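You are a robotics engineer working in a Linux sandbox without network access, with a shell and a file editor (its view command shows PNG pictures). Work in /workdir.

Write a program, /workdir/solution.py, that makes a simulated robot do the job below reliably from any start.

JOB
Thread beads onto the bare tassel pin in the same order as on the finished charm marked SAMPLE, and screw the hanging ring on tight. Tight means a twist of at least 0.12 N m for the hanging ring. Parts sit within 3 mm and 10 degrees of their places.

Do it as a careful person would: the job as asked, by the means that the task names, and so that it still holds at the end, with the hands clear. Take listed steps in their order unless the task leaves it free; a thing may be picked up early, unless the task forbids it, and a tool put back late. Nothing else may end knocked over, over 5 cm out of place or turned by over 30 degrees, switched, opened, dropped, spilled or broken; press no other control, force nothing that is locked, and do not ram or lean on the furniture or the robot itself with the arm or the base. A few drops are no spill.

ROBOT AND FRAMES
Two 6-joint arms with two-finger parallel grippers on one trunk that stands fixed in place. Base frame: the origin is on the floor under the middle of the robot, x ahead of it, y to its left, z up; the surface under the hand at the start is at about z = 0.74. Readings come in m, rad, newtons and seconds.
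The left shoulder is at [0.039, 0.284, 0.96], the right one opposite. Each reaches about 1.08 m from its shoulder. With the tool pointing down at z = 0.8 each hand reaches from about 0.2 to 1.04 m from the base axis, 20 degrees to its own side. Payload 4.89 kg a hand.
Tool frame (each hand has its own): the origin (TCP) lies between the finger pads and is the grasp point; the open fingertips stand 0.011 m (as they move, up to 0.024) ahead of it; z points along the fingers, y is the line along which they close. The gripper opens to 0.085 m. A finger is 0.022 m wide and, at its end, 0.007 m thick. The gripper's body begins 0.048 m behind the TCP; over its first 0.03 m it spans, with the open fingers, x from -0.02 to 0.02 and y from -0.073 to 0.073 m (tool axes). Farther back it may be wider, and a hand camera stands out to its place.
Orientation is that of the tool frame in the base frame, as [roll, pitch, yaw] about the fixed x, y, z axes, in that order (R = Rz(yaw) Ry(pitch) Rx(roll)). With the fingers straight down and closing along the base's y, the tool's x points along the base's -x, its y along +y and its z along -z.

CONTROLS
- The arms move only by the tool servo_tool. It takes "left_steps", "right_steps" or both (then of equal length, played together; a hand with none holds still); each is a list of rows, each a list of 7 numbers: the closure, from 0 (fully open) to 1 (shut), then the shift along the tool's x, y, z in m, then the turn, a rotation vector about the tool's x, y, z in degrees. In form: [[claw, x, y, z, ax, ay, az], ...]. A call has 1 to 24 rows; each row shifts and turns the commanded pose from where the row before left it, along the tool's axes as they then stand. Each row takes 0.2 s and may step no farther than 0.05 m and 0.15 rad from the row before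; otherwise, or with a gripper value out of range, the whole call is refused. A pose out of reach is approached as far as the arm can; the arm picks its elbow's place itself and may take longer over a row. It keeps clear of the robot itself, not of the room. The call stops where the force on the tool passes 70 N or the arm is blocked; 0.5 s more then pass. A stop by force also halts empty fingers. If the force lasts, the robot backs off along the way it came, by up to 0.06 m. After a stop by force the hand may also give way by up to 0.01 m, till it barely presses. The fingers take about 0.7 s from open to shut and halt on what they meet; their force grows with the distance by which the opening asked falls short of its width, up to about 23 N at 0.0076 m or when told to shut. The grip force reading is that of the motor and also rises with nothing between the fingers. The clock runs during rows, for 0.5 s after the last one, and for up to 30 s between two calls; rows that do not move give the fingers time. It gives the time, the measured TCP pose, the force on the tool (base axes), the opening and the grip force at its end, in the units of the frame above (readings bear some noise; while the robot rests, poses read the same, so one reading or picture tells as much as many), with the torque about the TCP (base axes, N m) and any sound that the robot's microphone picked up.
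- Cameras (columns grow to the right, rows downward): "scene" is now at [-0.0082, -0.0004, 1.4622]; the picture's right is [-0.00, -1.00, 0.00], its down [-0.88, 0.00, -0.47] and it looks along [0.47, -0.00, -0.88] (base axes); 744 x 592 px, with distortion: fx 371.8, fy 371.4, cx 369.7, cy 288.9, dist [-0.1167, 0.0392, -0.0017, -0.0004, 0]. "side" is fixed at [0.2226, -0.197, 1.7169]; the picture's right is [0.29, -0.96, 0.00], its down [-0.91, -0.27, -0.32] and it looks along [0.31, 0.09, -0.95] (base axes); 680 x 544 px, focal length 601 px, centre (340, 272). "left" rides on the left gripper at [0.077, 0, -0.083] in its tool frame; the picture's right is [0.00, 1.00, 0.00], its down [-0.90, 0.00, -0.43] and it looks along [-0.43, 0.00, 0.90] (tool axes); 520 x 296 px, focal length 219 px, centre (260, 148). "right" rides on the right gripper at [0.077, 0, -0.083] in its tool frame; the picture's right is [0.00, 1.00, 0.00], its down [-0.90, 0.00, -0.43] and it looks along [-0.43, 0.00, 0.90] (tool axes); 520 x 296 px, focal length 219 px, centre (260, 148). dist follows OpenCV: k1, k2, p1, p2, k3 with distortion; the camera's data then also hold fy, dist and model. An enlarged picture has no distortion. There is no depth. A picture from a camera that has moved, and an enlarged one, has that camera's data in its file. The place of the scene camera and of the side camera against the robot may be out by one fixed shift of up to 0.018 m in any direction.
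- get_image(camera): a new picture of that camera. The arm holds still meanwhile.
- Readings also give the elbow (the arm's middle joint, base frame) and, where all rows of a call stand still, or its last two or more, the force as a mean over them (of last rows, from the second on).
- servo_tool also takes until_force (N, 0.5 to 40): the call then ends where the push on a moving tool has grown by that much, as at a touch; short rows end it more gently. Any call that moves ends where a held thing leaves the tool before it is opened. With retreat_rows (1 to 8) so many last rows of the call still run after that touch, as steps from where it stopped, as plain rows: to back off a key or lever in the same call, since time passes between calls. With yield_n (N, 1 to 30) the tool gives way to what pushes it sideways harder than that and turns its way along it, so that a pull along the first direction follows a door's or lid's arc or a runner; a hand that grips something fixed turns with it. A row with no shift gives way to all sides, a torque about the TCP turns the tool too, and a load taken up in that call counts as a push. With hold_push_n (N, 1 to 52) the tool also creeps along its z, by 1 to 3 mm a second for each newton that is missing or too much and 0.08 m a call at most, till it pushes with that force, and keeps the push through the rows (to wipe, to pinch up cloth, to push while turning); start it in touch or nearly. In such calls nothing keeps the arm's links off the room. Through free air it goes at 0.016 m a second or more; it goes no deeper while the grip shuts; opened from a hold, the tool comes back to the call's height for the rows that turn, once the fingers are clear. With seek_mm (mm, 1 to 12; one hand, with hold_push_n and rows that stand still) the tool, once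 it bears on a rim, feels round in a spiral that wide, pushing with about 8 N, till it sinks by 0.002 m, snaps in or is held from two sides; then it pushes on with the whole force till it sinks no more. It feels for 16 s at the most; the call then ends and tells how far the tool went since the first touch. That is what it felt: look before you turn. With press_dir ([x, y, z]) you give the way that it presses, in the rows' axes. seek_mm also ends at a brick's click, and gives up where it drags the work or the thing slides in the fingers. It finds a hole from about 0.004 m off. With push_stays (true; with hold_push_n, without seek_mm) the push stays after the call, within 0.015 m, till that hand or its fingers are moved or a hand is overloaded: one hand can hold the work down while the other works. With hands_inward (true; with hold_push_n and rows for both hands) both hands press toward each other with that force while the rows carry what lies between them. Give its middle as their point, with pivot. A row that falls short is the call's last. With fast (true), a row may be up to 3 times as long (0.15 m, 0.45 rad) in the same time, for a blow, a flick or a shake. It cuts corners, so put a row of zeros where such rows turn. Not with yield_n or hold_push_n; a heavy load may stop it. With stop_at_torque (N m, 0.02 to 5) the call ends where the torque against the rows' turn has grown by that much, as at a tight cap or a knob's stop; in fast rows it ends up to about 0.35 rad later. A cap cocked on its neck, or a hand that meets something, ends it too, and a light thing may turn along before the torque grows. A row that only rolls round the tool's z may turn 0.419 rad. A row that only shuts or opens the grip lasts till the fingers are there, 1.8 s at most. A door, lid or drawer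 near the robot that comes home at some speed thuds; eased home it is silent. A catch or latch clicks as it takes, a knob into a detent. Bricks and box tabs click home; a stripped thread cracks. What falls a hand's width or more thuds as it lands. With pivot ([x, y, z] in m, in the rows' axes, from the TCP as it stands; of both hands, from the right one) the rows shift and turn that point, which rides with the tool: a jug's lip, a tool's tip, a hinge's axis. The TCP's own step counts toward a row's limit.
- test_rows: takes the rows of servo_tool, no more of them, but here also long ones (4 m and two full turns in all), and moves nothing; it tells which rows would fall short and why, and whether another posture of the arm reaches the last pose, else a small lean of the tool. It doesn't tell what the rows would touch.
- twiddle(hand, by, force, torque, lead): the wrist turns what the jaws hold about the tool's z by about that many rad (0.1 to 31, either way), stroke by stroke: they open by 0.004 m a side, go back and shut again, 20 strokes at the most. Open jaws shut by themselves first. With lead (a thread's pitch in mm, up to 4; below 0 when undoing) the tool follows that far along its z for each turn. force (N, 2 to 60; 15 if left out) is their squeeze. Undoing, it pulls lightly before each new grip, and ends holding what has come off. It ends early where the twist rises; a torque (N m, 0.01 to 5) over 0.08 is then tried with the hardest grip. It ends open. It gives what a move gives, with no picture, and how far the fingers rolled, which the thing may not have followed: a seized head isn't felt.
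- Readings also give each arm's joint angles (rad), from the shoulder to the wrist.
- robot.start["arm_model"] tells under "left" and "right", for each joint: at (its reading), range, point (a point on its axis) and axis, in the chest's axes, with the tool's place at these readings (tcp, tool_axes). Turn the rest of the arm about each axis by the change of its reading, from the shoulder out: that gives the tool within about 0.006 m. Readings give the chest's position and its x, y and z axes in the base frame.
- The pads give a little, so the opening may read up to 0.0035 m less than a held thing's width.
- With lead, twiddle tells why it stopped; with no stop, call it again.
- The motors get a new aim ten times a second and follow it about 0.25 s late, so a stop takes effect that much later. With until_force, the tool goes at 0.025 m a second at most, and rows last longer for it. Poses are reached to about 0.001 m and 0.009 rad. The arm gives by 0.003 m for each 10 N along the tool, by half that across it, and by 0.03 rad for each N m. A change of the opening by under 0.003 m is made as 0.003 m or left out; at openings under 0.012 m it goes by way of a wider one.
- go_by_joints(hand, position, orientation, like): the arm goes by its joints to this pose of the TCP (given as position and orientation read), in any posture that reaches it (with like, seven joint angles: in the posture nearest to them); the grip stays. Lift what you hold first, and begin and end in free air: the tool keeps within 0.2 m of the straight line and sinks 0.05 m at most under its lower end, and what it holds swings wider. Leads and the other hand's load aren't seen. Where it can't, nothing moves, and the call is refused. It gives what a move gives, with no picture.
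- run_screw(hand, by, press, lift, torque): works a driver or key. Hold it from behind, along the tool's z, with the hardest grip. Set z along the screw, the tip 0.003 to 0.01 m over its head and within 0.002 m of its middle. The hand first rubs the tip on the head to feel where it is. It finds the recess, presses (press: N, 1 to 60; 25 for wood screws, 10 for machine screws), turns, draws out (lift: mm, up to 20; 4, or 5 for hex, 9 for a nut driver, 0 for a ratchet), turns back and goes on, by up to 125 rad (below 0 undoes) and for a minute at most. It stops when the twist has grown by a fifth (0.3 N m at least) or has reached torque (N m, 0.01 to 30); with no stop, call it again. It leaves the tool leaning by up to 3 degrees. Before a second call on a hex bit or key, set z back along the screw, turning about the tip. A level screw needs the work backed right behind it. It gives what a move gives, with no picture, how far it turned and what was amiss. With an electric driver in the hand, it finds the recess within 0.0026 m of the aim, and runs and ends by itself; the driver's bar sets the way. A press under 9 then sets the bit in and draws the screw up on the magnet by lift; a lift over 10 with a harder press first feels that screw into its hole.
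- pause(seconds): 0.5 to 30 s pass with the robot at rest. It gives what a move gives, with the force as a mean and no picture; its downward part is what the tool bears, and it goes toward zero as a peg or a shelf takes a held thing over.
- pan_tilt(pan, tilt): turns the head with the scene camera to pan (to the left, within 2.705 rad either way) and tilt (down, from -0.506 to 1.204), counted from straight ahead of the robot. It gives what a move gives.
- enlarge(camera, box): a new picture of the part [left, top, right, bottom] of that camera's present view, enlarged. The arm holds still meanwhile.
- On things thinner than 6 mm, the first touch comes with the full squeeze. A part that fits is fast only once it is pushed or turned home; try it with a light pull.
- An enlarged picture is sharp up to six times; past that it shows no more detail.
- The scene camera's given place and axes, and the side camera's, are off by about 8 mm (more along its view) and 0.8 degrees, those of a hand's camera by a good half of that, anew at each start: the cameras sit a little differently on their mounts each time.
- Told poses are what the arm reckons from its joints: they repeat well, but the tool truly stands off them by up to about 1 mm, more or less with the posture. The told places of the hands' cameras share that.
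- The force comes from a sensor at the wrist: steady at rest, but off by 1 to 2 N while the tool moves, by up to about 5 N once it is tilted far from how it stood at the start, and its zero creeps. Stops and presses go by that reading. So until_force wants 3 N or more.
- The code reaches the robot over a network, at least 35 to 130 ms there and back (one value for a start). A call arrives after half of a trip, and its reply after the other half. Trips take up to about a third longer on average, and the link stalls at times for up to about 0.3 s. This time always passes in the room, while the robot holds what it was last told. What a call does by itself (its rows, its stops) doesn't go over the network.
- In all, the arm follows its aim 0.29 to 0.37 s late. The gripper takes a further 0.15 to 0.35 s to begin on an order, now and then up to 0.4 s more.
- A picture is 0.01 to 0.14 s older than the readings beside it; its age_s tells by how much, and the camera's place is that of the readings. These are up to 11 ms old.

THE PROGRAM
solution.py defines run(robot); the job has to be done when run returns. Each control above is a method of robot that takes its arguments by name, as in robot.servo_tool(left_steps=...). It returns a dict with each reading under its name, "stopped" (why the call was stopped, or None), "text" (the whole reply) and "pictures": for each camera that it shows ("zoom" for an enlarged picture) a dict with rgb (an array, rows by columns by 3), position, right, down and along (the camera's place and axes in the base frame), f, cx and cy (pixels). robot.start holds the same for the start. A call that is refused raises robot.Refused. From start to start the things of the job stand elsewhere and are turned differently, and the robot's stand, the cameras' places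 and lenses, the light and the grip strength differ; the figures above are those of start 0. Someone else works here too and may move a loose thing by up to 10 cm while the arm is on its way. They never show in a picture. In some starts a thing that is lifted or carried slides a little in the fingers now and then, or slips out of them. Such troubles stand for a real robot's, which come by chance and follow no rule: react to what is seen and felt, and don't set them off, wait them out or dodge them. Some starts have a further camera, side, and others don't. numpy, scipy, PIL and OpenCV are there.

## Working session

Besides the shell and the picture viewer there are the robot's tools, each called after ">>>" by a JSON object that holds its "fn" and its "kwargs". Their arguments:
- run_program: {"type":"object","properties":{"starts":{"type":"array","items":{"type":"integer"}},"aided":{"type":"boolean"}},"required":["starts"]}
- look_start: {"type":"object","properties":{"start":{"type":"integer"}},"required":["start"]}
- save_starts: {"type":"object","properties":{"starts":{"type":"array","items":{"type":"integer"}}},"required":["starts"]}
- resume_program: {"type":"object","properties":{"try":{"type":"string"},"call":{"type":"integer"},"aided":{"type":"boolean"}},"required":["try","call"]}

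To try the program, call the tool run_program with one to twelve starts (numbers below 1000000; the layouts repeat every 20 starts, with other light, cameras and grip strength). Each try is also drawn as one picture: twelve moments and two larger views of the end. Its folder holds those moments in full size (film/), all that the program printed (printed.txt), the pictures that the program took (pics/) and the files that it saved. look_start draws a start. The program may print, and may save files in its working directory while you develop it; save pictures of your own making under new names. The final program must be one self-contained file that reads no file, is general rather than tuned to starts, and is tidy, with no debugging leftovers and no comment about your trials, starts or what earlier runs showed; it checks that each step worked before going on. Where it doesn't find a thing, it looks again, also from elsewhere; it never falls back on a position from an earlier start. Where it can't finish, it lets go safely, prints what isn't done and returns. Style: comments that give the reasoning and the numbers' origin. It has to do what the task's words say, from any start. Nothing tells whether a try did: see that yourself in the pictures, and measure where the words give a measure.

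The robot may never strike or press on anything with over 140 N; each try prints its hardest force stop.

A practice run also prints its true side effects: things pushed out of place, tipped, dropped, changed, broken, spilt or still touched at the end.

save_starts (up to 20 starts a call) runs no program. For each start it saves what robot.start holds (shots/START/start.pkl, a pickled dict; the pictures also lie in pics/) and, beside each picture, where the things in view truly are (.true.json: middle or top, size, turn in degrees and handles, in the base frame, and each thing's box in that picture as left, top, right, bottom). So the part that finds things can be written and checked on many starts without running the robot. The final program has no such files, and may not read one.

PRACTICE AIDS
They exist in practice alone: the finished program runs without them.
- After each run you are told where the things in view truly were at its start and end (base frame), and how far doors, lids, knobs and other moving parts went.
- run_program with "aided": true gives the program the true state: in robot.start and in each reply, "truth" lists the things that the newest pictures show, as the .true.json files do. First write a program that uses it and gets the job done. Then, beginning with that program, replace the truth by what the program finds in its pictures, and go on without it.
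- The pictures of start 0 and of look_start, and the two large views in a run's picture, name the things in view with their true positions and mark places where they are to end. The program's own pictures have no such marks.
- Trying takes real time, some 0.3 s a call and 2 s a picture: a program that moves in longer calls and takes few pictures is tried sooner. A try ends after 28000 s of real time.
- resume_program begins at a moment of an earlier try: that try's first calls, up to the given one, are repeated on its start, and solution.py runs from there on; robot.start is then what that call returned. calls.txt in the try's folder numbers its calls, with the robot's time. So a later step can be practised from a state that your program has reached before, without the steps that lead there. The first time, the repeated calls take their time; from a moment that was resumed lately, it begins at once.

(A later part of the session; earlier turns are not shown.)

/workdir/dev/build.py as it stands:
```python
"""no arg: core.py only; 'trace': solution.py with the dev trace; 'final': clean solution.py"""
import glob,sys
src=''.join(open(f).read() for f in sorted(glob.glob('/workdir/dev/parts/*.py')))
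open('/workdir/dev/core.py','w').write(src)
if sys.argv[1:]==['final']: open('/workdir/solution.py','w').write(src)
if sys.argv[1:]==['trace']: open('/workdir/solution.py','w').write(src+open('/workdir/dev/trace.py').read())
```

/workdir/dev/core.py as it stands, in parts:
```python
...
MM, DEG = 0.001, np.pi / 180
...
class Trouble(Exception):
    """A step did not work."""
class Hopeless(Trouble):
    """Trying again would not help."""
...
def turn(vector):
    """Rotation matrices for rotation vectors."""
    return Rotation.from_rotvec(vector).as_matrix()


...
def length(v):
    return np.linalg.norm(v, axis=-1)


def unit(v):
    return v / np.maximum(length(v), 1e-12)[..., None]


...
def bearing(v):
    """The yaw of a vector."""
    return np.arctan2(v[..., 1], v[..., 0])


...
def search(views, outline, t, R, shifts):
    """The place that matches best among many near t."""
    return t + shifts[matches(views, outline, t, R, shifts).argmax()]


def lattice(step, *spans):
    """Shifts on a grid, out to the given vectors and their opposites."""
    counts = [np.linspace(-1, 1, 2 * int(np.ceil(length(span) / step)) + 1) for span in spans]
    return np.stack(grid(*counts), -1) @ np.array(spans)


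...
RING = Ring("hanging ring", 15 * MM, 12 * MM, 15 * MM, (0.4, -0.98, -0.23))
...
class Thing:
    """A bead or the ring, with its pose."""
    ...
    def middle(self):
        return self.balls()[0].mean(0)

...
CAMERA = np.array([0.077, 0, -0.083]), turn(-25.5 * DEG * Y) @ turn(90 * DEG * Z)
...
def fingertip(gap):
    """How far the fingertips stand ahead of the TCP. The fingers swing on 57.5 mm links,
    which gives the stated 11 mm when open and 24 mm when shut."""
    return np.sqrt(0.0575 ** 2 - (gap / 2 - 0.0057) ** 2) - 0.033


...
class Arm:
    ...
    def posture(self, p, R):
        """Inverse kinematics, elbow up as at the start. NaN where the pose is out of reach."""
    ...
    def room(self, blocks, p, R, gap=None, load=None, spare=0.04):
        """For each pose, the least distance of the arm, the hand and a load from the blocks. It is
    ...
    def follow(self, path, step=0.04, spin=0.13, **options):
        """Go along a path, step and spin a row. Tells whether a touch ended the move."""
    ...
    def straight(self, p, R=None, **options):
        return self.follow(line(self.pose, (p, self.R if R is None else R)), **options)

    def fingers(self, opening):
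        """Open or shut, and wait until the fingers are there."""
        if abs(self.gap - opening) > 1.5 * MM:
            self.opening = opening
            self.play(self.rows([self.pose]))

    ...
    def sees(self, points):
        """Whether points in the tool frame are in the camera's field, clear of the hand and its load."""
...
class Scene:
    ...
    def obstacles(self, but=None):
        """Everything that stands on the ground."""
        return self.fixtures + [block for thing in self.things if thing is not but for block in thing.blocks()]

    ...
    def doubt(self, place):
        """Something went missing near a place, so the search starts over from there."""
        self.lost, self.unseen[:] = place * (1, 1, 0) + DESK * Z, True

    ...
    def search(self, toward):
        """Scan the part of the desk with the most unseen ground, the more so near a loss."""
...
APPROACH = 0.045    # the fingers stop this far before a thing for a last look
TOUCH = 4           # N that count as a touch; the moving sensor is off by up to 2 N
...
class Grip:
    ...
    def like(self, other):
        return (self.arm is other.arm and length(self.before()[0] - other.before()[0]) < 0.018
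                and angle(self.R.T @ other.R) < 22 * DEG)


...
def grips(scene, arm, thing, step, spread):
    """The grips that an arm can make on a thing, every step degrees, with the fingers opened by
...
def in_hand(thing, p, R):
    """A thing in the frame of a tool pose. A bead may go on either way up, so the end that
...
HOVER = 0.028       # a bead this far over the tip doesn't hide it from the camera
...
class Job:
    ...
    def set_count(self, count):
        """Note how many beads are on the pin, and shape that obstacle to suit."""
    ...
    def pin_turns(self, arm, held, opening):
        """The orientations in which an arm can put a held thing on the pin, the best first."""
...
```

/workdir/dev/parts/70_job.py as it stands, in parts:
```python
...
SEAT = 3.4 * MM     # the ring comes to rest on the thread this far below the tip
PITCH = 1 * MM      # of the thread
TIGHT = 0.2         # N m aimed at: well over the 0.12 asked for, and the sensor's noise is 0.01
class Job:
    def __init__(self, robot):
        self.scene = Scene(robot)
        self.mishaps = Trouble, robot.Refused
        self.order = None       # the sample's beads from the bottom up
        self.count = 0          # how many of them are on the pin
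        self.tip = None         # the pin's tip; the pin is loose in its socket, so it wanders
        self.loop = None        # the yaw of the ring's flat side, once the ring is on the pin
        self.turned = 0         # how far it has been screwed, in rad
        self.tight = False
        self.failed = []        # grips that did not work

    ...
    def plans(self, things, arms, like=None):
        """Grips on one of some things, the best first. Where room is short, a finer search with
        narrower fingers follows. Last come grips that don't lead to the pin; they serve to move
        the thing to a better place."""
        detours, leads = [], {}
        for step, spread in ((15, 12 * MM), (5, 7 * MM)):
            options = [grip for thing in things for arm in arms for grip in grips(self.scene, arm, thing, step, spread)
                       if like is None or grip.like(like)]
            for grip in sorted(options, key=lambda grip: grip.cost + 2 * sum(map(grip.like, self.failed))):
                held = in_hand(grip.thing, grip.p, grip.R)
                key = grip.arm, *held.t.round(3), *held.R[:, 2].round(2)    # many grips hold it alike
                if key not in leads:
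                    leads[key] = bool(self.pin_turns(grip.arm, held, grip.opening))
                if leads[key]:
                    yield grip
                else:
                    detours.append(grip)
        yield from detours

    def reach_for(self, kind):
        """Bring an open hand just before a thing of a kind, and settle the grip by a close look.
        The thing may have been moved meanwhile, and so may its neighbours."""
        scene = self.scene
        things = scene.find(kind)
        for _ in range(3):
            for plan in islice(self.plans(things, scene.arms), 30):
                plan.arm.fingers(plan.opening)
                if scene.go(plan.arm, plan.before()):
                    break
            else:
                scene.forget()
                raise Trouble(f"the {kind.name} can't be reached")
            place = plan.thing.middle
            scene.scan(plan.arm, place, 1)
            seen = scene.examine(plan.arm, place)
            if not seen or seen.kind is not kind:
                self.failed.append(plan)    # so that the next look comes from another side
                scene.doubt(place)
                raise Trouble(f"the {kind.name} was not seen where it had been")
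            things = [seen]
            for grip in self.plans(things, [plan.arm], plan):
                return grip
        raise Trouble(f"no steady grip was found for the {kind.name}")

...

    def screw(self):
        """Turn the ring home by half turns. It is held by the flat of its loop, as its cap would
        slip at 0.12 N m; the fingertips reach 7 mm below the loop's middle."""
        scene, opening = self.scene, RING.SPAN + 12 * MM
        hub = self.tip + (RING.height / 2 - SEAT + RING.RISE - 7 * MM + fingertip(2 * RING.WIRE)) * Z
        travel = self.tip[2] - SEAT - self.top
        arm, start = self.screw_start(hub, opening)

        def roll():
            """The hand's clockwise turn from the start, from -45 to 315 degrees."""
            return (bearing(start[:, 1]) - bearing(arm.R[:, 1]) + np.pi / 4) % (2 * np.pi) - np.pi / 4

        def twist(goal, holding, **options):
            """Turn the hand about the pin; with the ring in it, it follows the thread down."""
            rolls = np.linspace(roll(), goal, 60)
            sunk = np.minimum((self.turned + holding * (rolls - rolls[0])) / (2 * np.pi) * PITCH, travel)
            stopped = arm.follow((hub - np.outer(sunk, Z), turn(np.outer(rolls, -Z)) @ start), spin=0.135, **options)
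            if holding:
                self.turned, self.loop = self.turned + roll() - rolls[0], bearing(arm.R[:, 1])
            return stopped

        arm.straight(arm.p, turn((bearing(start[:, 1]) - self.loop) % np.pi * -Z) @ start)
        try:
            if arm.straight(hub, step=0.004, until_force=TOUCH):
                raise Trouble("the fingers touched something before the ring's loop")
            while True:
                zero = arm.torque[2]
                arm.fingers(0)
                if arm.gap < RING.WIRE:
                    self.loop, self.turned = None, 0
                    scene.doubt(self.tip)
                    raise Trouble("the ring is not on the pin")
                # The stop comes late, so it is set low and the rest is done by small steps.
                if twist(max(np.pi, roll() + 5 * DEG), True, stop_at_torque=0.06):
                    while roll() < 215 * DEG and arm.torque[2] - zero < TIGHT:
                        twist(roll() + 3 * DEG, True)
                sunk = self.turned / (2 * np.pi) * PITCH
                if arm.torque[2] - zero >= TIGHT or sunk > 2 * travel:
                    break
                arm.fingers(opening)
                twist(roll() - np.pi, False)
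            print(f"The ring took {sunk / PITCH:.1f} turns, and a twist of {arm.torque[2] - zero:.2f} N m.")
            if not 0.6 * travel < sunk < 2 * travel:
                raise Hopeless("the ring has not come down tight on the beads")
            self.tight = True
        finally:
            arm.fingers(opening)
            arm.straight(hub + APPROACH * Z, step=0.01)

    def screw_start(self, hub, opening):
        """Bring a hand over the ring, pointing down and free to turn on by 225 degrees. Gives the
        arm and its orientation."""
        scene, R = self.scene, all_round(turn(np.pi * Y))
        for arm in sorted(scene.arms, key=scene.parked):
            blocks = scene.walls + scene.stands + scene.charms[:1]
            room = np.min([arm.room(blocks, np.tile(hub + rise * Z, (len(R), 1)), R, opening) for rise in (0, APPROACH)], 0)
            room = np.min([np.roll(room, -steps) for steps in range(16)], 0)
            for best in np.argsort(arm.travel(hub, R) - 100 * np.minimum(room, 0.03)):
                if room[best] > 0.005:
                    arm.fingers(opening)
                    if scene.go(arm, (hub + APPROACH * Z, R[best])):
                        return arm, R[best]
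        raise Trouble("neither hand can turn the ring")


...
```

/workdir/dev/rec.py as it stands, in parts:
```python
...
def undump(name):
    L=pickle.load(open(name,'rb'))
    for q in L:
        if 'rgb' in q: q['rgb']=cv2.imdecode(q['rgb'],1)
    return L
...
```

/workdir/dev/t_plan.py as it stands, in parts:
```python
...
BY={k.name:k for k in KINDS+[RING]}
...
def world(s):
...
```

>>> {"fn": "run_program", "kwargs": {"starts": [3,12,8,2,7,18], "aided": true}}

```text
start 3: the program ran to its end; ended at 494 s after 346 calls; force stops 0; side effects: none; picture: runs/019_start3/film.png
truly, at the start (base frame, m): gold spacer bead middle [0.966, -0.012, 0.744], turned -39.0 degrees; red barrel bead middle [0.813, 0.05, 0.749], turned -55.0 degrees; long amber bead middle [0.723, 0.246, 0.755], turned -135.0 degrees; black disc bead middle [1.034, 0.236, 0.75], turned 146.0 degrees; rose quartz bead middle [0.766, 0.146, 0.75], turned 53.0 degrees; white disc bead middle [0.664, 0.356, 0.744], turned -162.0 degrees; green jade bead middle [0.717, 0.31, 0.747], turned 119.0 degrees; gold spacer bead middle [0.654, 0.274, 0.744], turned 55.0 degrees; hanging ring middle [0.871, 0.085, 0.757], turned -14.0 degrees; finished charm middle [0.734, 0.465, 0.885], turned -45.0 degrees; staple box middle [0.419, 0.476, 0.759], turned -50.0 degrees; paper clip box middle [0.486, 0.543, 0.76], turned -41.0 degrees; rubber band tin middle [0.554, 0.61, 0.761], turned -48.0 degrees; blank card box middle [0.327, 0.568, 0.76], turned -42.0 degrees; mini stapler middle [0.395, 0.635, 0.763], turned -51.0 degrees; tassel pin middle [0.812, 0.303, 0.871], turned -45.0 degrees
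truly, at the end (base frame, m): gold spacer bead middle [0.811, 0.303, 0.856], turned -94.0 degrees; red barrel bead middle [0.812, 0.303, 0.87], turned -29.0 degrees; long amber bead middle [0.812, 0.302, 0.894], turned -151.0 degrees; black disc bead middle [0.812, 0.303, 0.913], turned 6.0 degrees; rose quartz bead middle [0.811, 0.302, 0.928], turned 60.0 degrees; white disc bead middle [0.812, 0.303, 0.942], turned -159.0 degrees; green jade bead middle [0.812, 0.303, 0.954], turned 78.0 degrees; gold spacer bead middle [0.812, 0.303, 0.965], turned 44.0 degrees; hanging ring middle [0.812, 0.303, 0.987], turned -64.0 degrees
The sample, from the bottom: gold spacer, red barrel, long amber, black disc, rose quartz, white disc, green jade, gold spacer
Trying again: the green jade was not seen where it had been.
The ring took 4.1 turns, and a twist of 0.21 N m.
Done.
calls 346 pics 111 real 561 sim 494

start 12: the program ran to its end; ended at 460 s after 330 calls; force stops 0; side effects: none; picture: runs/019_start12/film.png
truly, at the start (base frame, m): gold spacer bead middle [0.777, 0.187, 0.744], turned 37.0 degrees; red barrel bead middle [0.707, 0.39, 0.749], turned -79.0 degrees; long amber bead middle [0.93, -0.07, 0.755], turned 124.0 degrees; black disc bead middle [0.952, 0.331, 0.744], turned -97.0 degrees; rose quartz bead middle [0.87, 0.388, 0.75], turned 52.0 degrees; white disc bead middle [0.76, 0.131, 0.744], turned -94.0 degrees; green jade bead middle [0.836, 0.221, 0.747], turned 52.0 degrees; gold spacer bead middle [0.588, 0.263, 0.744], turned -142.0 degrees; hanging ring middle [0.609, 0.325, 0.757], turned -25.0 degrees; finished charm middle [0.734, 0.465, 0.885], turned -45.0 degrees; staple box middle [0.419, 0.476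, 0.759], turned -50.0 degrees; paper clip box middle [0.486, 0.543, 0.76], turned -41.0 degrees; rubber band tin middle [0.554, 0.61, 0.761], turned -48.0 degrees; mini stapler middle [0.395, 0.635, 0.763], turned -51.0 degrees; blank card box middle [0.327, 0.568, 0.76], turned -42.0 degrees; tassel pin middle [0.812, 0.303, 0.871], turned -45.0 degrees
truly, at the end (base frame, m): gold spacer bead middle [0.812, 0.303, 0.856], turned 52.0 degrees; red barrel bead middle [0.812, 0.303, 0.87], turned -83.0 degrees; long amber bead middle [0.812, 0.303, 0.894], turned 33.0 degrees; black disc bead middle [0.812, 0.303, 0.913], turned -160.0 degrees; rose quartz bead middle [0.812, 0.303, 0.928], turned 33.0 degrees; white disc bead middle [0.812, 0.303, 0.942], turned -88.0 degrees; green jade bead middle [0.812, 0.303, 0.954], turned 55.0 degrees; gold spacer bead middle [0.812, 0.303, 0.965], turned -154.0 degrees; hanging ring middle [0.812, 0.303, 0.987], turned -62.0 degrees
The sample, from the bottom: gold spacer, red barrel, long amber, black disc, rose quartz, white disc, green jade, gold spacer
The ring took 4.1 turns, and a twist of 0.22 N m.
Done.
calls 330 pics 106 real 570 sim 460

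start 8: the program ran to its end; ended at 496 s after 356 calls; force stops 0; side effects: none; picture: runs/019_start8/film.png
truly, at the start (base frame, m): gold spacer bead middle [0.597, -0.058, 0.744], turned -10.0 degrees; red barrel bead middle [0.649, -0.17, 0.749], turned -48.0 degrees; long amber bead middle [0.456, 0.004, 0.752], turned -91.0 degrees; black disc bead middle [0.524, -0.189, 0.75], turned -35.0 degrees; rose quartz bead middle [0.422, -0.391, 0.75], turned -4.0 degrees; white disc bead middle [0.575, -0.382, 0.744], turned -23.0 degrees; green jade bead middle [0.353, 0.103, 0.747], turned -14.0 degrees; gold spacer bead middle [0.573, -0.01, 0.744], turned 145.0 degrees; hanging ring middle [0.42, 0.038, 0.757], turned 13.0 degrees; finished charm middle [0.548, 0.11, 0.885], turned -90.0 degrees; rubber band tin middle [0.523, 0.34, 0.761], turned -93.0 degrees; tassel pin middle [0.488, -0.06, 0.871], turned -90.0 degrees; purple amethyst bead middle [0.439, -0.299, 0.756], turned 89.0 degrees; paper clip box middle [0.428, 0.34, 0.76], turned -86.0 degrees; bead board middle [0.443, -0.239, 0.743], turned -91.0 degrees; blue barrel bead middle [0.379, -0.235, 0.755], turned 89.0 degrees
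truly, at the end (base frame, m): gold spacer bead middle [0.488, -0.06, 0.965], turned -6.0 degrees; red barrel bead middle [0.488, -0.06, 0.87], turned -35.0 degrees; long amber bead middle [0.489, -0.059, 0.894], turned -144.0 degrees; black disc bead middle [0.488, -0.06, 0.913], turned -27.0 degrees; rose quartz bead middle [0.488, -0.059, 0.928], turned 16.0 degrees; white disc bead middle [0.488, -0.06, 0.942], turned -1.0 degrees; green jade bead middle [0.488, -0.06, 0.954], turned -63.0 degrees; gold spacer bead middle [0.488, -0.06, 0.856], turned 154.0 degrees; hanging ring middle [0.488, -0.06, 0.987], turned -39.0 degrees
The sample, from the bottom: gold spacer, red barrel, long amber, black disc, rose quartz, white disc, green jade, gold spacer
Trying again: the long amber could not be put over the tip as it was held.
The ring took 4.1 turns, and a twist of 0.21 N m.
Done.
calls 356 pics 113 real 599 sim 496

start 2: the program ran to its end; ended at 464 s after 321 calls; force stops 0; side effects: none; picture: runs/019_start2/film.png
truly, at the start (base frame, m): gold spacer bead middle [0.625, 0.035, 0.744], turned -53.0 degrees; red barrel bead middle [0.436, -0.201, 0.749], turned -178.0 degrees; long amber bead middle [0.766, -0.349, 0.755], turned -77.0 degrees; black disc bead middle [0.485, -0.369, 0.744], turned -38.0 degrees; rose quartz bead middle [0.592, -0.144, 0.756], turned 175.0 degrees; white disc bead middle [0.707, -0.426, 0.744], turned 124.0 degrees; green jade bead middle [0.453, 0.104, 0.747], turned -121.0 degrees; gold spacer bead middle [0.547, -0.02, 0.744], turned -1.0 degrees; hanging ring middle [0.472, -0.087, 0.757], turned 2.0 degrees; finished charm middle [0.698, 0.11, 0.885], turned -90.0 degrees; paper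 clip box middle [0.578, 0.34, 0.76], turned -86.0 degrees; staple box middle [0.483, 0.34, 0.759], turned -95.0 degrees; tassel pin middle [0.638, -0.06, 0.871], turned -90.0 degrees; rubber band tin middle [0.673, 0.34, 0.761], turned -93.0 degrees; purple amethyst bead middle [0.625, -0.292, 0.756], turned 87.0 degrees; blue barrel bead middle [0.566, -0.226, 0.755], turned 87.0 degrees
truly, at the end (base frame, m): gold spacer bead middle [0.638, -0.06, 0.965], turned -85.0 degrees; red barrel bead middle [0.638, -0.06, 0.87], turned -172.0 degrees; long amber bead middle [0.638, -0.059, 0.894], turned -34.0 degrees; black disc bead middle [0.637, -0.06, 0.913], turned 58.0 degrees; rose quartz bead middle [0.637, -0.06, 0.928], turned 166.0 degrees; white disc bead middle [0.638, -0.06, 0.942], turned 176.0 degrees; green jade bead middle [0.638, -0.059, 0.954], turned -146.0 degrees; gold spacer bead middle [0.638, -0.06, 0.856], turned -22.0 degrees; hanging ring middle [0.638, -0.06, 0.987], turned -46.0 degrees
The sample, from the bottom: gold spacer, red barrel, long amber, black disc, rose quartz, white disc, green jade, gold spacer
Trying again: the black disc was not seen where it had been.
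The ring took 4.1 turns, and a twist of 0.23 N m.
Trying again: the right arm fell short.
Done.
calls 321 pics 97 real 566 sim 464

start 7: the program ran to its end; ended at 462 s after 305 calls; force stops 0; side effects: none; picture: runs/019_start7/film.png
truly, at the start (base frame, m): gold spacer bead middle [0.619, 0.001, 0.744], turned -43.0 degrees; red barrel bead middle [0.678, -0.145, 0.75], turned -174.0 degrees; long amber bead middle [0.806, -0.174, 0.755], turned 20.0 degrees; black disc bead middle [0.652, 0.05, 0.744], turned -10.0 degrees; rose quartz bead middle [0.629, -0.245, 0.756], turned -123.0 degrees; white disc bead middle [0.601, -0.174, 0.75], turned -29.0 degrees; green jade bead middle [0.556, 0.114, 0.747], turned 135.0 degrees; gold spacer bead middle [0.538, 0.008, 0.744], turned -145.0 degrees; hanging ring middle [0.609, -0.093, 0.757], turned 149.0 degrees; purple amethyst bead middle [0.609, -0.315, 0.756], turned 88.0 degrees; finished charm middle [0.748, 0.11, 0.885], turned -90.0 degrees; blue barrel bead middle [0.549, -0.25, 0.755], turned 88.0 degrees; bead board middle [0.613, -0.254, 0.743], turned -92.0 degrees; tassel pin middle [0.688, -0.06, 0.871], turned -90.0 degrees; staple box middle [0.533, 0.34, 0.759], turned -95.0 degrees; paper clip box middle [0.628, 0.34, 0.76], turned -86.0 degrees
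truly, at the end (base frame, m): gold spacer bead middle [0.688, -0.06, 0.965], turned -80.0 degrees; red barrel bead middle [0.688, -0.06, 0.87], turned -132.0 degrees; long amber bead middle [0.688, -0.059, 0.894], turned 22.0 degrees; black disc bead middle [0.687, -0.06, 0.913], turned -29.0 degrees; rose quartz bead middle [0.688, -0.06, 0.928], turned -127.0 degrees; white disc bead middle [0.688, -0.06, 0.942], turned -43.0 degrees; green jade bead middle [0.688, -0.06, 0.954], turned 106.0 degrees; gold spacer bead middle [0.688, -0.06, 0.856], turned -155.0 degrees; hanging ring middle [0.688, -0.06, 0.987], turned 106.0 degrees
The sample, from the bottom: gold spacer, red barrel, long amber, black disc, rose quartz, white disc, green jade, gold spacer
The ring took 4.1 turns, and a twist of 0.21 N m.
Done.
calls 305 pics 88 real 571 sim 462

start 18: the program ran to its end; ended at 545 s after 361 calls; force stops 0; side effects: none; picture: runs/019_start18/film.png
truly, at the start (base frame, m): gold spacer bead middle [0.452, 0.04, 0.744], turned 16.0 degrees; red barrel bead middle [0.459, -0.467, 0.749], turned -157.0 degrees; long amber bead middle [0.572, -0.243, 0.752], turned 96.0 degrees; black disc bead middle [0.35, 0.005, 0.744], turned 41.0 degrees; rose quartz bead middle [0.572, -0.107, 0.75], turned 55.0 degrees; white disc bead middle [0.695, -0.341, 0.744], turned -98.0 degrees; green jade bead middle [0.323, -0.202, 0.747], turned 127.0 degrees; gold spacer bead middle [0.351, -0.09, 0.744], turned 134.0 degrees; hanging ring middle [0.4, -0.067, 0.757], turned -11.0 degrees; finished charm middle [0.548, 0.06, 0.885], turned -90.0 degrees; purple amethyst bead middle [0.446, -0.366, 0.756], turned 90.0 degrees; tassel pin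 middle [0.488, -0.11, 0.871], turned -90.0 degrees; bead board middle [0.448, -0.305, 0.743], turned -90.0 degrees; blue barrel bead middle [0.384, -0.302, 0.755], turned 90.0 degrees
truly, at the end (base frame, m): gold spacer bead middle [0.488, -0.109, 0.965], turned -18.0 degrees; red barrel bead middle [0.488, -0.11, 0.87], turned -104.0 degrees; long amber bead middle [0.488, -0.109, 0.894], turned -112.0 degrees; black disc bead middle [0.488, -0.109, 0.913], turned 9.0 degrees; rose quartz bead middle [0.487, -0.11, 0.928], turned 53.0 degrees; white disc bead middle [0.488, -0.11, 0.942], turned -48.0 degrees; green jade bead middle [0.488, -0.109, 0.954], turned 157.0 degrees; gold spacer bead middle [0.488, -0.11, 0.856], turned 103.0 degrees; hanging ring middle [0.488, -0.11, 0.987], turned -73.0 degrees
The sample, from the bottom: gold spacer, red barrel, long amber, black disc, rose quartz, white disc, green jade, gold spacer
Trying again: the long amber could not be put over the tip as it was held.
Trying again: the long amber could not be put over the tip as it was held.
The ring took 4.1 turns, and a twist of 0.24 N m.
Done.
calls 361 pics 106 real 613 sim 545
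```

```bash
cd /workdir; tail -22 runs/019_start2/trace.txt | cut -c1-170; echo; grep -n -B8 -A6 "black disc was not" runs/019_start2/trace.txt | cut -c1-170; echo ======; awk '/== grip long amber/{f=1} /== grip black/{f=0} f' runs/019_start18/trace.txt | cut -c1-170
```

```text
[299 t=438] fingers 0 4.0 z 1011.7 F [-0.2  0.8 -0.2] Tz 0.0
[300 t=442] STOP stopped in row 13 (right hand): the torque grew by the amount asked; the commanded pose is now the measured on
[300 t=442]    twist True z 1011.4 F [0.1 0.2 0.7] Tz -0.01 [0.97, 1.004]
[301 t=443]    twist False z 1011.5 F [-0.7  0.4  2.7] Tz 0.04 [0.97, 1.004]
[302 t=444]    twist False z 1011.4 F [-2.1  0.6  5.8] Tz 0.04 [0.97, 1.004]
[303 t=445]    twist False z 1011.5 F [-2.3  0.6  4.7] Tz 0.07 [0.97, 1.004]
[304 t=446]    twist False z 1011.5 F [-2.2  0.2  6.8] Tz 0.03 [0.97, 1.004]
[305 t=447]    twist False z 1011.4 F [-1.1 -0.1  8.5] Tz 0.05 [0.97, 1.005]
[306 t=448]    twist False z 1011.4 F [-1.5 -0.3 10.6] Tz 0.06 [0.97, 1.005]
[307 t=448]    twist False z 1011.3 F [-1.   1.2 10.2] Tz 0.06 [0.97, 1.004]
[308 t=449]    twist False z 1011.3 F [ 0.3 -0.6 11.8] Tz 0.06 [0.97, 1.004]
[309 t=450]    twist False z 1011.1 F [-0.2  0.8 14.2] Tz 0.08 [0.97, 1.004]
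[310 t=451]    twist False z 1011.0 F [ 0.   1.3 14.3] Tz 0.1 [0.97, 1.004]
[311 t=452]    twist False z 1011.0 F [-1.7 -0.5 16.3] Tz 0.11 [0.97, 1.004]
[312 t=453]    twist False z 1011.0 F [-1.4  1.4 16.5] Tz 0.1 [0.97, 1.004]
[313 t=454]    twist False z 1011.0 F [-1.7  2.1 16.8] Tz 0.14 [0.97, 1.004]
[314 t=454]    twist False z 1010.9 F [-1.7  1.4 18. ] Tz 0.13 [0.97, 1.004]
[315 t=455]    twist False z 1011.1 F [-1.3  1.3 18. ] Tz 0.13 [0.97, 1.004]
[316 t=456]    twist False z 1011.1 F [-1.3  1.9 20.2] Tz 0.16 [0.97, 1.004]
[317 t=457]    twist False z 1011.0 F [-1.8  1.3 19.7] Tz 0.23 [0.97, 1.004]
[318 t=459] fingers 33.0 32.8 z 1011.0 F [ 0.   0.2 -0.3] Tz 0.0
[319 t=461] TROUBLE in follow Trouble('the right arm fell short')

62-[110 t=113]    inspect True tilt 1/2 err [-0.6, 0.1, -0.3]
63-[111 t=117] entered 8.1 F [ 0.   0.4 -0.1]
64-[111 t=117] entered 8.1 F [ 0.   0.4 -0.1]
65-[112 t=121] entered 73.9 F [0.3 0.6 0.2]
66-[113 t=122] fingers 39.0 39.6 z 934.1 F [0.1 0.6 0.6] Tz 0.0
67-[115 t=125] identify long amber [638.1, -60.2, 893.5] tilt 0/0 err [-0.4, -0.5, -0.5]
68-[116 t=127] fingers 35.0 35.6 z 1042.7 F [ 0.5  0.5 -0.3] Tz 0.0
69-[120 t=130] identify None [485.2, -369.3, 744.4] None
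70:[120 t=130] TROUBLE in reach_for Trouble('the black disc was not seen where it had been')
71-[124 t=134] identify black disc [482.0, -438.0, 750.0] tilt 0/0 err [0.3, -1.0, 0.4]
72-[124 t=134] fingers 35.0 35.6 z 1081.2 F [ 0.7  0.4 -0.7] Tz -0.02
73-[128 t=138] identify None [556.0, -568.0, 750.0] None
74-[129 t=138] identify None [578.0, -568.0, 750.0] None
75-[130 t=138] identify None [482.0, -566.0, 750.0] None
76-[131 t=138] identify black disc [482.3, -440.0, 744.4] tilt 0/0 err [0.1, -0.8, 0.3]
======
[103 t=106] == grip long amber right lean 10 way 0.98 open 12.0 [-0.0, 0.0, 16.0] [0.1, 0.5, 2.2, 0.2, 0.0, -0.1]
[103 t=106] fingers 39.0 38.9 z 814.2 F [1.  0.5 0.1] Tz 0.01
[107 t=113] fingers 0 24.8 z 768.7 F [1.3 0.3 1.2] Tz 0.01
[108 t=113] held long amber [0.7, -0.1, 15.3] moved [0.6, -0.0, -0.1] turned [ 0.  -0.7  0.2] 0.81
[108 t=113]    inspect True tilt 87/95 err [-1.2, 0.4, 0.5]
[109 t=115] PIN NOT SIGHTED
[109 t=115] PIN NOT SIGHTED
[109 t=115] PIN NOT SIGHTED
[109 t=115] PIN NOT SIGHTED
[109 t=115] TROUBLE in put_on Trouble('the long amber could not be put over the tip as it was held')
[110 t=116] fingers 0 24.8 z 813.9 F [ 0.7  0.5 -0.7] Tz -0.03
[115 t=129] STOP stopped in row 14 (right hand): the force on the tool changed by as much as was asked; the commanded pose now 
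[116 t=130] fingers 39.0 39.1 z 768.8 F [1.6 0.7 0.5] Tz 0.06
[117 t=132] set down [358.4, -118.6, 813.6]
[117 t=132] fingers 39.0 38.9 z 813.6 F [ 1.2  0.2 -0.8] Tz 0.02
[122 t=139] identify None [446.0, -92.0, 750.0] None
[123 t=139] identify long amber [359.9, -117.1, 753.6] tilt 87/95 err [0.8, 1.9, 1.5]
[123 t=139] == grip long amber right lean 20 way 0.94 open 12.0 [0.0, 0.0, 16.0] [0.6, 0.4, 2.1, -0.3, -0.1, 2.8]
[123 t=139] fingers 39.0 38.9 z 810.7 F [0.5 0.6 0.7] Tz 0.01
[127 t=147] fingers 0 25.3 z 768.7 F [0.7 0.2 1.2] Tz -0.03
[128 t=147] held long amber [-0.5, -0.0, 16.3] moved [-0.2, -0.5, 0.1] turned [-0.  -4.5 -0.1] 0.76
[128 t=147]    inspect True tilt 83/95 err [0.2, 2.0, 0.5]
[129 t=149] PIN NOT SIGHTED
[129 t=149] PIN NOT SIGHTED
[129 t=149] PIN NOT SIGHTED
[129 t=149] PIN NOT SIGHTED
[129 t=149] TROUBLE in put_on Trouble('the long amber could not be put over the tip as it was held')
[130 t=150] fingers 0 25.3 z 810.6 F [ 0.   0.6 -0.1] Tz 0.03
[135 t=161] STOP stopped in row 15 (right hand): the force on the tool changed by as much as was asked; the commanded pose now 
[136 t=162] fingers 39.0 38.9 z 769.0 F [0.4 0.5 1.1] Tz 0.01
[137 t=164] set down [364.1, -111.9, 813.6]
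[137 t=164] fingers 39.0 38.9 z 813.6 F [0.8 1.1 0.2] Tz -0.02
[142 t=171] identify long amber [360.7, -116.7, 753.7] tilt 86/95 err [-1.1, -1.2, 1.3]
[143 t=171] identify long amber [360.7, -116.7, 753.7] tilt 86/95 err [-1.2, -1.2, 1.3]
[143 t=171] == grip long amber right lean 10 way 0.98 open 12.0 [-0.0, 0.0, 16.0] [0.4, 0.3, 2.5, 0.2, 0.1, -0.5]
[143 t=171] fingers 39.0 38.9 z 813.9 F [1.5 0.3 0.3] Tz 0.03
[147 t=180] fingers 0 24.8 z 768.7 F [0.8 0.5 0.3] Tz 0.02
[148 t=180] held long amber [0.8, -0.1, 15.5] moved [0.2, 0.5, -0.0] turned [ 0.   0.7 -0.2] 0.87
[148 t=180]    inspect True tilt 86/95 err [-0.8, -1.1, 1.3]
[153 t=189] tip [488.6, -109.1, 977.0] moved [0.9, 0.6] 0.88 0
[156 t=191] held long amber [0.4, -0.1, 15.6] moved [-0.4, -0.0, 0.1] turned [ 0.  -0.8  0.1] 0.73
[156 t=191]    inspect True tilt 1/179 err [-1.3, 0.0, 0.8]
[157 t=194] entered 7.4 F [ 1.2 -0.9 -0.3]
[157 t=194] entered 7.4 F [ 1.2 -0.9 -0.3]
[157 t=194] entered 7.4 F [ 1.2 -0.9 -0.3]
[158 t=196] fingers 39.0 39.1 z 987.0 F [ 0.6 -1.2 -0.4] Tz 0.22
[160 t=197] identify long amber [488.6, -109.1, 893.5] tilt 0/180 err [-0.2, 0.2, -0.4]
[161 t=200] fingers 35.0 35.2 z 1030.0 F [ 1.1 -0.8 -0.9] Tz 0.17
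[165 t=204] identify black disc [349.7, 5.1, 744.4] tilt 0/0 err [-0.1, 0.3, 0.3]
```

```bash
cd /workdir; grep -c "NO ROUTE\|UNABLE" runs/019*/trace.txt; grep -h "inspect" runs/019*/trace.txt | awk '{$1="";$2="";print}' | python -c "
import sys,re,numpy as np
E=[]
for l in sys.stdin:
    m=re.search(r'(\w+) tilt (\d+)/(\d+) err (\[.*\])',l)
    if m:
        e=eval(m[4]); t=min(int(m[3]),180-int(m[3])); E.append(e+[int(m[2])-t])
        if np.hypot(*e[:2])>2 or abs(e[2])>2 or abs(E[-1][3])>4 or m[1]!='True': print(l.strip())
E=np.array(E); print(len(E),E.mean(0),E.std(0))"; grep -h "entered" runs/019*/trace.txt | awk '{print $4}' | tr '\n' ' '
```

```text
runs/019_start12/trace.txt:1
runs/019_start18/trace.txt:2
runs/019_start2/trace.txt:0
runs/019_start3/trace.txt:1
runs/019_start7/trace.txt:0
runs/019_start8/trace.txt:0
inspect True tilt 83/95 err [0.2, 2.0, 0.5]
117 [-0.11282051 -0.04444444 -0.01452991  0.35042735] [0.53804624 0.53228173 0.56071763 1.22869008]
8.7 8.7 67.6 7.9 7.9 68.6 8.5 8.5 79.7 8.6 8.6 66.9 7.8 7.8 58.5 8.5 8.5 38.5 7.4 7.4 29.1 8.2 8.2 15.2 3.4 3.4 8.9 8.9 67.5 8.7 8.7 67.2 7.4 7.4 7.4 7.4 7.4 66.8 9.1 9.1 57.7 8.8 8.8 37.5 8.9 8.9 29.4 8.5 8.5 15.8 3.3 3.3 7.3 7.3 68.5 7.9 7.9 66.7 8.1 8.1 73.9 8.1 8.1 67.1 8.8 8.8 57.3 8.3 8.3 37.6 8.2 8.2 28.5 7.7 7.7 14.4 3.6 3.6 7.4 7.4 124.1 7.7 7.7 70.0 8.3 8.3 72.3 8.1 8.1 67.2 9.3 9.3 58.2 8.3 8.3 38.9 7.5 7.5 28.0 7.0 7.0 15.1 -0.4 3.8 3.8 8.1 8.1 68.0 7.8 7.8 109.4 8.1 8.1 72.6 7.3 7.3 66.2 7.0 7.0 57.3 8.3 8.3 38.3 8.0 8.0 29.1 8.7 8.7 14.6 4.0 4.0 8.0 8.0 69.5 8.1 8.1 68.8 7.5 7.5 95.8 8.0 8.0 66.7 6.9 6.9 57.6 8.6 8.6 35.2 8.2 8.2 28.8 7.9 7.9 15.0 3.5 3.5 
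```

```bash
cd /workdir; grep -n "NO ROUTE\|UNABLE" runs/019*/trace.txt; cat > /tmp/d.py <<'E'
import sys; sys.path.insert(0,'/workdir/dev')
from t_plan import *
job,T=world(18); sc=job.scene; job.set_count(2)
L=undump('/workdir/runs/019_start18/log.pkl')
for n in (108,128,148):
    h=[e for e in L if e['tag']=='held' and e['n']==n][0]; v=[e for e in L if e['tag']=='view' and e['n']==n][0]
    arm=sc.arms[1]; arm.p,arm.R,arm.gap=v['p']+.045*Z,v['R'],v['gap']
    for t,R0 in ((h['t0'],h['R0']),(h['t'],h['R'])):
        arm.held=Thing(BY[h['kind']],t,R0)
        turns=job.pin_turns(arm,arm.held,.039); print(n,R0[:,2].round(2),len(turns),[round(np.degrees(np.arccos(-R[2,2]))) for R in turns[:1]])
        shifts = lattice(0.01, 0.08 * X, 0.08 * Y); shifts = shifts[np.argsort(length(shifts))]
        for R in turns:
            p = job.tip + (HOVER + arm.held.kind.height / 2) * Z + shifts - R @ arm.held.t
            good = arm.sees((job.tip - p) @ R) & (unit(p + R @ CAMERA[0] - job.tip)[:, 2] < np.cos(20 * DEG))
            print('    ',good.sum(),shifts[good.argmax()],arm.posture(p[good.argmax()],R).round(2), arm.room(sc.obstacles(),p[good],np.broadcast_to(R,(good.sum(),3,3))).round(3)[:5])
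E
python /tmp/d.py
```

```text
runs/019_start12/trace.txt:68:[117 t=112] NO ROUTE left [915.1, -54.6, 812.5] [846.4, 265.4, 1035.2]
runs/019_start18/trace.txt:184:[276 t=356] NO ROUTE left [487.8, -109.5, 1037.2] [335.6, -150.0, 1085.6]
runs/019_start18/trace.txt:185:[276 t=356] NO ROUTE left [487.8, -109.5, 1037.2] [318.3, -165.2, 1066.5]
runs/019_start3/trace.txt:38:[72 t=56] NO ROUTE left [943.5, 1.8, 805.9] [863.4, 276.1, 1032.4]
108 [ 0.97 -0.   -0.24] 3 [76]
     51 [ 0.06 -0.02  0.  ] [-0.16  0.35  1.73 -1.02  1.09  0.5 ] [0.051 0.044 0.057 0.035 0.059]
     44 [-0.03 -0.06  0.  ] [-0.19  0.31  1.77 -1.21  0.82  0.27] [-1.     0.005 -1.     0.005 -1.   ]
     54 [-0.03  0.06  0.  ] [ 0.85  0.43  2.28  1.21 -0.81 -2.88] [ 0.054 -1.     0.059 -1.     0.069]
108 [ 0.97  0.   -0.23] 0 []
128 [ 0.96 -0.   -0.29] 3 [73]
     57 [ 0.06 -0.01  0.  ] [-0.13  0.32  1.76 -0.91  1.08  0.61] [0.049 0.052 0.029 0.048 0.029]
     53 [-0.04 -0.05  0.  ] [-0.17  0.26  1.81 -1.13  0.82  0.33] [0.052 0.055 0.007 0.027 0.045]
     58 [-0.03  0.06  0.  ] [ 0.84  0.38  2.29  1.14 -0.79 -2.83] [ 0.055 -1.     0.061  0.06  -1.   ]
128 [ 0.98 -0.   -0.21] 0 []
148 [ 0.97 -0.01 -0.23] 2 [76]
     52 [-0.03  0.06  0.  ] [ 0.84  0.44  2.29  1.23 -0.81 -2.88] [ 0.053 -1.     0.058 -1.     0.069]
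     50 [ 0.06 -0.02  0.  ] [-0.16  0.36  1.73 -1.04  1.09  0.49] [0.052 0.043 0.057 0.034 0.059]
148 [ 0.97 -0.01 -0.25] 3 [76]
     54 [-0.03  0.06  0.  ] [ 0.84  0.43  2.29  1.21 -0.8  -2.87] [ 0.053 -1.     0.058 -1.     0.069]
     51 [-0.04 -0.05  0.  ] [-0.26  0.14  1.99 -1.11  0.99  0.41] [0.044 0.044 0.056 0.035 0.059]
     46 [-0.03 -0.06  0.  ] [-0.19  0.31  1.76 -1.21  0.81  0.28] [-1.     0.003  0.003  0.003 -1.   ]
```

```bash
cd /workdir; awk '/== grip hanging/{f=1} /twist/{f=0} f' runs/019_start7/trace.txt | cut -c1-170; for r in runs/019*; do echo $r; awk '/== grip hanging/{f=1} /twist/{f=0} f' $r/trace.txt | grep "inspect\|tip\|entered" | cut -c1-120; done
```

```text
[231 t=283] == grip hanging ring right lean 0 way 1.0 open 12.0 [0.0, 0.0, 19.6] [0.3, 0.7, 1.7, 0.0, 0.0, -2.3]
[231 t=283] fingers 27.0 27.2 z 811.7 F [-0.6  1.   1.2] Tz -0.01
[235 t=291] fingers 0 14.8 z 765.8 F [-0.2  1.   0.6] Tz 0.0
[236 t=291] held hanging ring [0.0, 0.1, 19.9] moved [-0.1, 0.2, -0.0] turned [ 0.3 -0.3  1.7] 0.74
[236 t=291]    inspect True tilt 0/0 err [0.2, -0.5, 0.1]
[240 t=295] tip [688.4, -61.0, 977.0] moved [-0.0, -1.3] 0.55 0
[243 t=297] held hanging ring [0.0, -0.1, 20.2] moved [-0.0, -0.1, 0.3] turned [0.3 1.7 0.5] 0.69
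[243 t=297]    inspect True tilt 2/1 err [-0.0, 0.5, -0.4]
[244 t=300] STOP stopped in row 15 (right hand): the force on the tool changed by as much as was asked; the commanded pose now 
[244 t=300] entered 4.0 F [-0.3  1.   0.8]
[244 t=300] entered 4.0 F [-0.3  1.   0.8]
[245 t=302] fingers 27.0 27.2 z 999.2 F [-0.3  0.5  0.5] Tz 0.0
[247 t=304] fingers 33.0 33.2 z 1038.4 F [0.3 1.1 0.2] Tz -0.01
[252 t=311] fingers 0 4.0 z 1014.9 F [0.5 0.7 0.3] Tz 0.02
runs/019_start12
[264 t=293]    inspect True tilt 2/0 err [-0.1, 0.1, 0.0]
[268 t=299] tip [810.7, 302.7, 977.0] moved [-0.8, -0.3] 0.66 0
[271 t=300]    inspect True tilt 1/2 err [-0.8, 0.5, -0.9]
[272 t=304] entered 3.4 F [ 0.6 -0.5  1.3]
[272 t=304] entered 3.4 F [ 0.6 -0.5  1.3]
runs/019_start18
[290 t=372]    inspect True tilt 2/0 err [-0.9, 0.0, 0.0]
[294 t=377] tip [486.1, -109.5, 977.0] moved [-1.7, 0.2] 0.62 0
[297 t=378]    inspect True tilt 2/2 err [-1.4, -0.1, -0.8]
[298 t=382] entered 3.3 F [ 0.3 -0.1  0.5]
[298 t=382] entered 3.3 F [ 0.3 -0.1  0.5]
runs/019_start2
[251 t=293]    inspect True tilt 0/0 err [-0.6, -0.4, 0.1]
[255 t=298] tip [638.1, -60.0, 977.0] moved [0.3, -0.1] 0.51 0
[258 t=299]    inspect True tilt 2/1 err [-0.3, -0.3, -0.8]
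[259 t=302] entered 3.6 F [0.6 1.  0.4]
[259 t=302] entered 3.6 F [0.6 1.  0.4]
runs/019_start3
[269 t=311]    inspect True tilt 1/0 err [-0.6, -0.3, 0.1]
[273 t=316] tip [812.3, 302.9, 977.0] moved [0.4, 0.0] 0.56 0
[276 t=317]    inspect True tilt 1/1 err [-0.7, -0.4, -0.5]
[277 t=321] entered -0.4 F [-0.6 -0.2  0.3]
[281 t=324] tip [811.1, 303.2, 977.0] moved [-1.1, 0.3] 0.49 0
[284 t=325]    inspect True tilt 0/1 err [-0.2, 0.5, -0.7]
[285 t=329] entered 3.8 F [-0.1  0.2  0.6]
[285 t=329] entered 3.8 F [-0.1  0.2  0.6]
runs/019_start7
[236 t=291]    inspect True tilt 0/0 err [0.2, -0.5, 0.1]
[240 t=295] tip [688.4, -61.0, 977.0] moved [-0.0, -1.3] 0.55 0
[243 t=297]    inspect True tilt 2/1 err [-0.0, 0.5, -0.4]
[244 t=300] entered 4.0 F [-0.3  1.   0.8]
[244 t=300] entered 4.0 F [-0.3  1.   0.8]
runs/019_start8
[289 t=337]    inspect True tilt 1/0 err [-0.0, -0.0, -0.9]
[293 t=342] tip [487.9, -59.5, 977.0] moved [0.2, -0.3] 0.68 0
[296 t=342]    inspect True tilt 1/1 err [-0.1, -0.3, -0.2]
[297 t=346] entered 3.5 F [ 1.1 -0.5  0.6]
[297 t=346] entered 3.5 F [ 1.1 -0.5  0.6]
```

```bash
cd /workdir; python - <<'E'
def sub(f,pairs):
    s=open(f).read()
    for a,b in pairs:
        assert s.count(a)==1,(f,a,s.count(a))
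        s=s.replace(a,b)
    open(f,'w').write(s)
s=open('dev/parts/70_job.py').read()
a=s.index('        detours, leads = [], {}'); b=s.index('    def reach_for')
s=s[:a]+'''        detours, counts = [], {}

        def ways_on(grip):
            held = in_hand(grip.thing, grip.p, grip.R)
            key = grip.arm, *held.t.round(3), *held.R[:, 2].round(2)    # many grips hold it alike
            if key not in counts:
                counts[key] = len(self.pin_turns(grip.arm, held, grip.opening))
            return counts[key]

        def cost(grip):
            """With few ways onto the pin, a slight slide in the fingers would leave none."""
            return grip.cost + 0.6 * max(8 - ways_on(grip), 0) + 2 * sum(map(grip.like, self.failed))

        for step, spread in ((15, 12 * MM), (5, 7 * MM)):
            options = sorted((grip for thing in things for arm in arms for grip in grips(self.scene, arm, thing, step, spread)
                              if like is None or grip.like(like)), key=cost)
            yield from filter(ways_on, options)
            detours += [grip for grip in options if not ways_on(grip)]
        yield from detours

'''+s[b:]
a=s.index('    def screw(self)'); b=s.index('    def screw_start')
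s=s[:a]+'''    def screw(self):
        """Turn the ring home by half turns. It is held by the flat of its loop, as its cap would
        slip at 0.12 N m; the fingertips reach 7 mm below the loop's middle."""
        opening, thread = RING.SPAN + 12 * MM, self.tip[2] - SEAT - self.top
        hub = self.tip + (RING.height / 2 - SEAT + RING.RISE - 7 * MM + fingertip(2 * RING.WIRE)) * Z
        arm, start = self.screw_start(hub, opening)

        def roll():
            """The hand's clockwise turn from the start, from -45 to 315 degrees."""
            return (bearing(start[:, 1]) - bearing(arm.R[:, 1]) + np.pi / 4) % (2 * np.pi) - np.pi / 4

        def spin(goal, place, **options):
            """Turn the hand about the vertical to a roll, on its way to a place."""
            share = np.linspace(0, 1, 60)[:, None]
            path = arm.p + share * (place - arm.p), turn(share * (roll() - goal) * Z) @ arm.R
            return arm.follow(path, spin=0.135, **options)

        def twist(goal, **options):
            """Turn the ring and follow its thread. The hand's place is not corrected while it
            holds what is fixed, as that would build up a push."""
            before = roll()
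            stopped = spin(goal, arm.p - (goal - before) / (2 * np.pi) * PITCH * Z, **options)
            self.loop = bearing(arm.R[:, 1])
            self.sunk += (roll() - before) / (2 * np.pi) * PITCH
            return stopped

        spin((bearing(start[:, 1]) - self.loop) % np.pi, arm.p)
        try:
            if arm.straight(hub - min(self.sunk, thread) * Z, step=0.004, until_force=TOUCH):
                raise Trouble("the fingers touched something before the ring's loop")
            while True:
                zero = arm.torque[2]
                arm.fingers(0)
                if arm.gap < RING.WIRE:
                    self.loop, self.sunk = None, 0
                    self.scene.doubt(self.tip)
                    raise Trouble("the ring is not on the pin")
                # The stop comes late, so it is set low and the rest is done by small steps.
                if twist(max(np.pi, roll() + 5 * DEG), stop_at_torque=0.06):
                    while roll() < 215 * DEG and arm.torque[2] - zero < TIGHT:
                        twist(roll() + 3 * DEG)
                if arm.torque[2] - zero >= TIGHT or self.sunk > 2 * thread:
                    break
                arm.fingers(opening)
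                spin(roll() - np.pi, hub - min(self.sunk, thread) * Z)
            print(f"The ring took {self.sunk / PITCH:.1f} turns, and a twist of {arm.torque[2] - zero:.2f} N m.")
            if not 0.6 * thread < self.sunk < 2 * thread:
                raise Hopeless("the ring has not come down tight on the beads")
            self.tight = True
        finally:
            arm.fingers(opening)
            arm.straight(arm.p + APPROACH * Z, step=0.01)

'''+s[b:]
s=s.replace("        self.turned = 0         # how far it has been screwed, in rad\n","        self.sunk = 0           # how far it has been screwed down\n")
open('dev/parts/70_job.py','w').write(s)
E
python dev/build.py trace; (python dev/t_plan.py 3 4 8 0 1 > /tmp/p1 2>&1 &  python dev/t_plan.py 12 10 17 18 7 >/tmp/p2 2>&1; wait); cat /tmp/p1 /tmp/p2
```

```text
 3 | gol l0 | red l0 | lon l0 | bla l20U | ros l0 | whi l0 | gre l0 | gol l30 | han l0  8s
 4 | gol r0 | red r10 | lon l0 | bla l30 | ros r0 | whi r10 | gre r0 | gol r20 | han l0  9s
 8 | gol r10 | red r0 | lon l20 DETOUR | bla r0 | ros r0 | whi r0 | gre l0 | gol r10 | han l0  12s
 0 | gol l0 | red l10 | lon r0 | bla r0 | ros r0 | whi r0 | gre l0 | gol r20 | han r0  12s
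 1 | gol r0 | red r0 | lon r10 | bla r0 | ros r10U | whi r20 | gre l0 | gol r0 | han r10  9s
12 | gol l0 | red l10 | lon l20 | bla l20U | ros l10 | whi l0 | gre l10 | gol l0 | han l0  8s
10 | gol r0 | red r20 | lon r0 | bla l0 | ros r0 | whi r0 | gre r50 | gol r10 | han r10  10s
17 | gol r0 | red r0 | lon r10 | bla r0 | ros r0 | whi r0 | gre l0 | gol l0 | han r20  11s
18 | gol l0 | red r0 | lon r30 | bla l0 | ros r10 | whi r20 | gre l0 | gol r0 | han r10  10s
 7 | gol l0 | red r30 | lon r0 | bla l0 | ros r0 | whi r0 | gre l0 | gol l0 | han r0  9s
```

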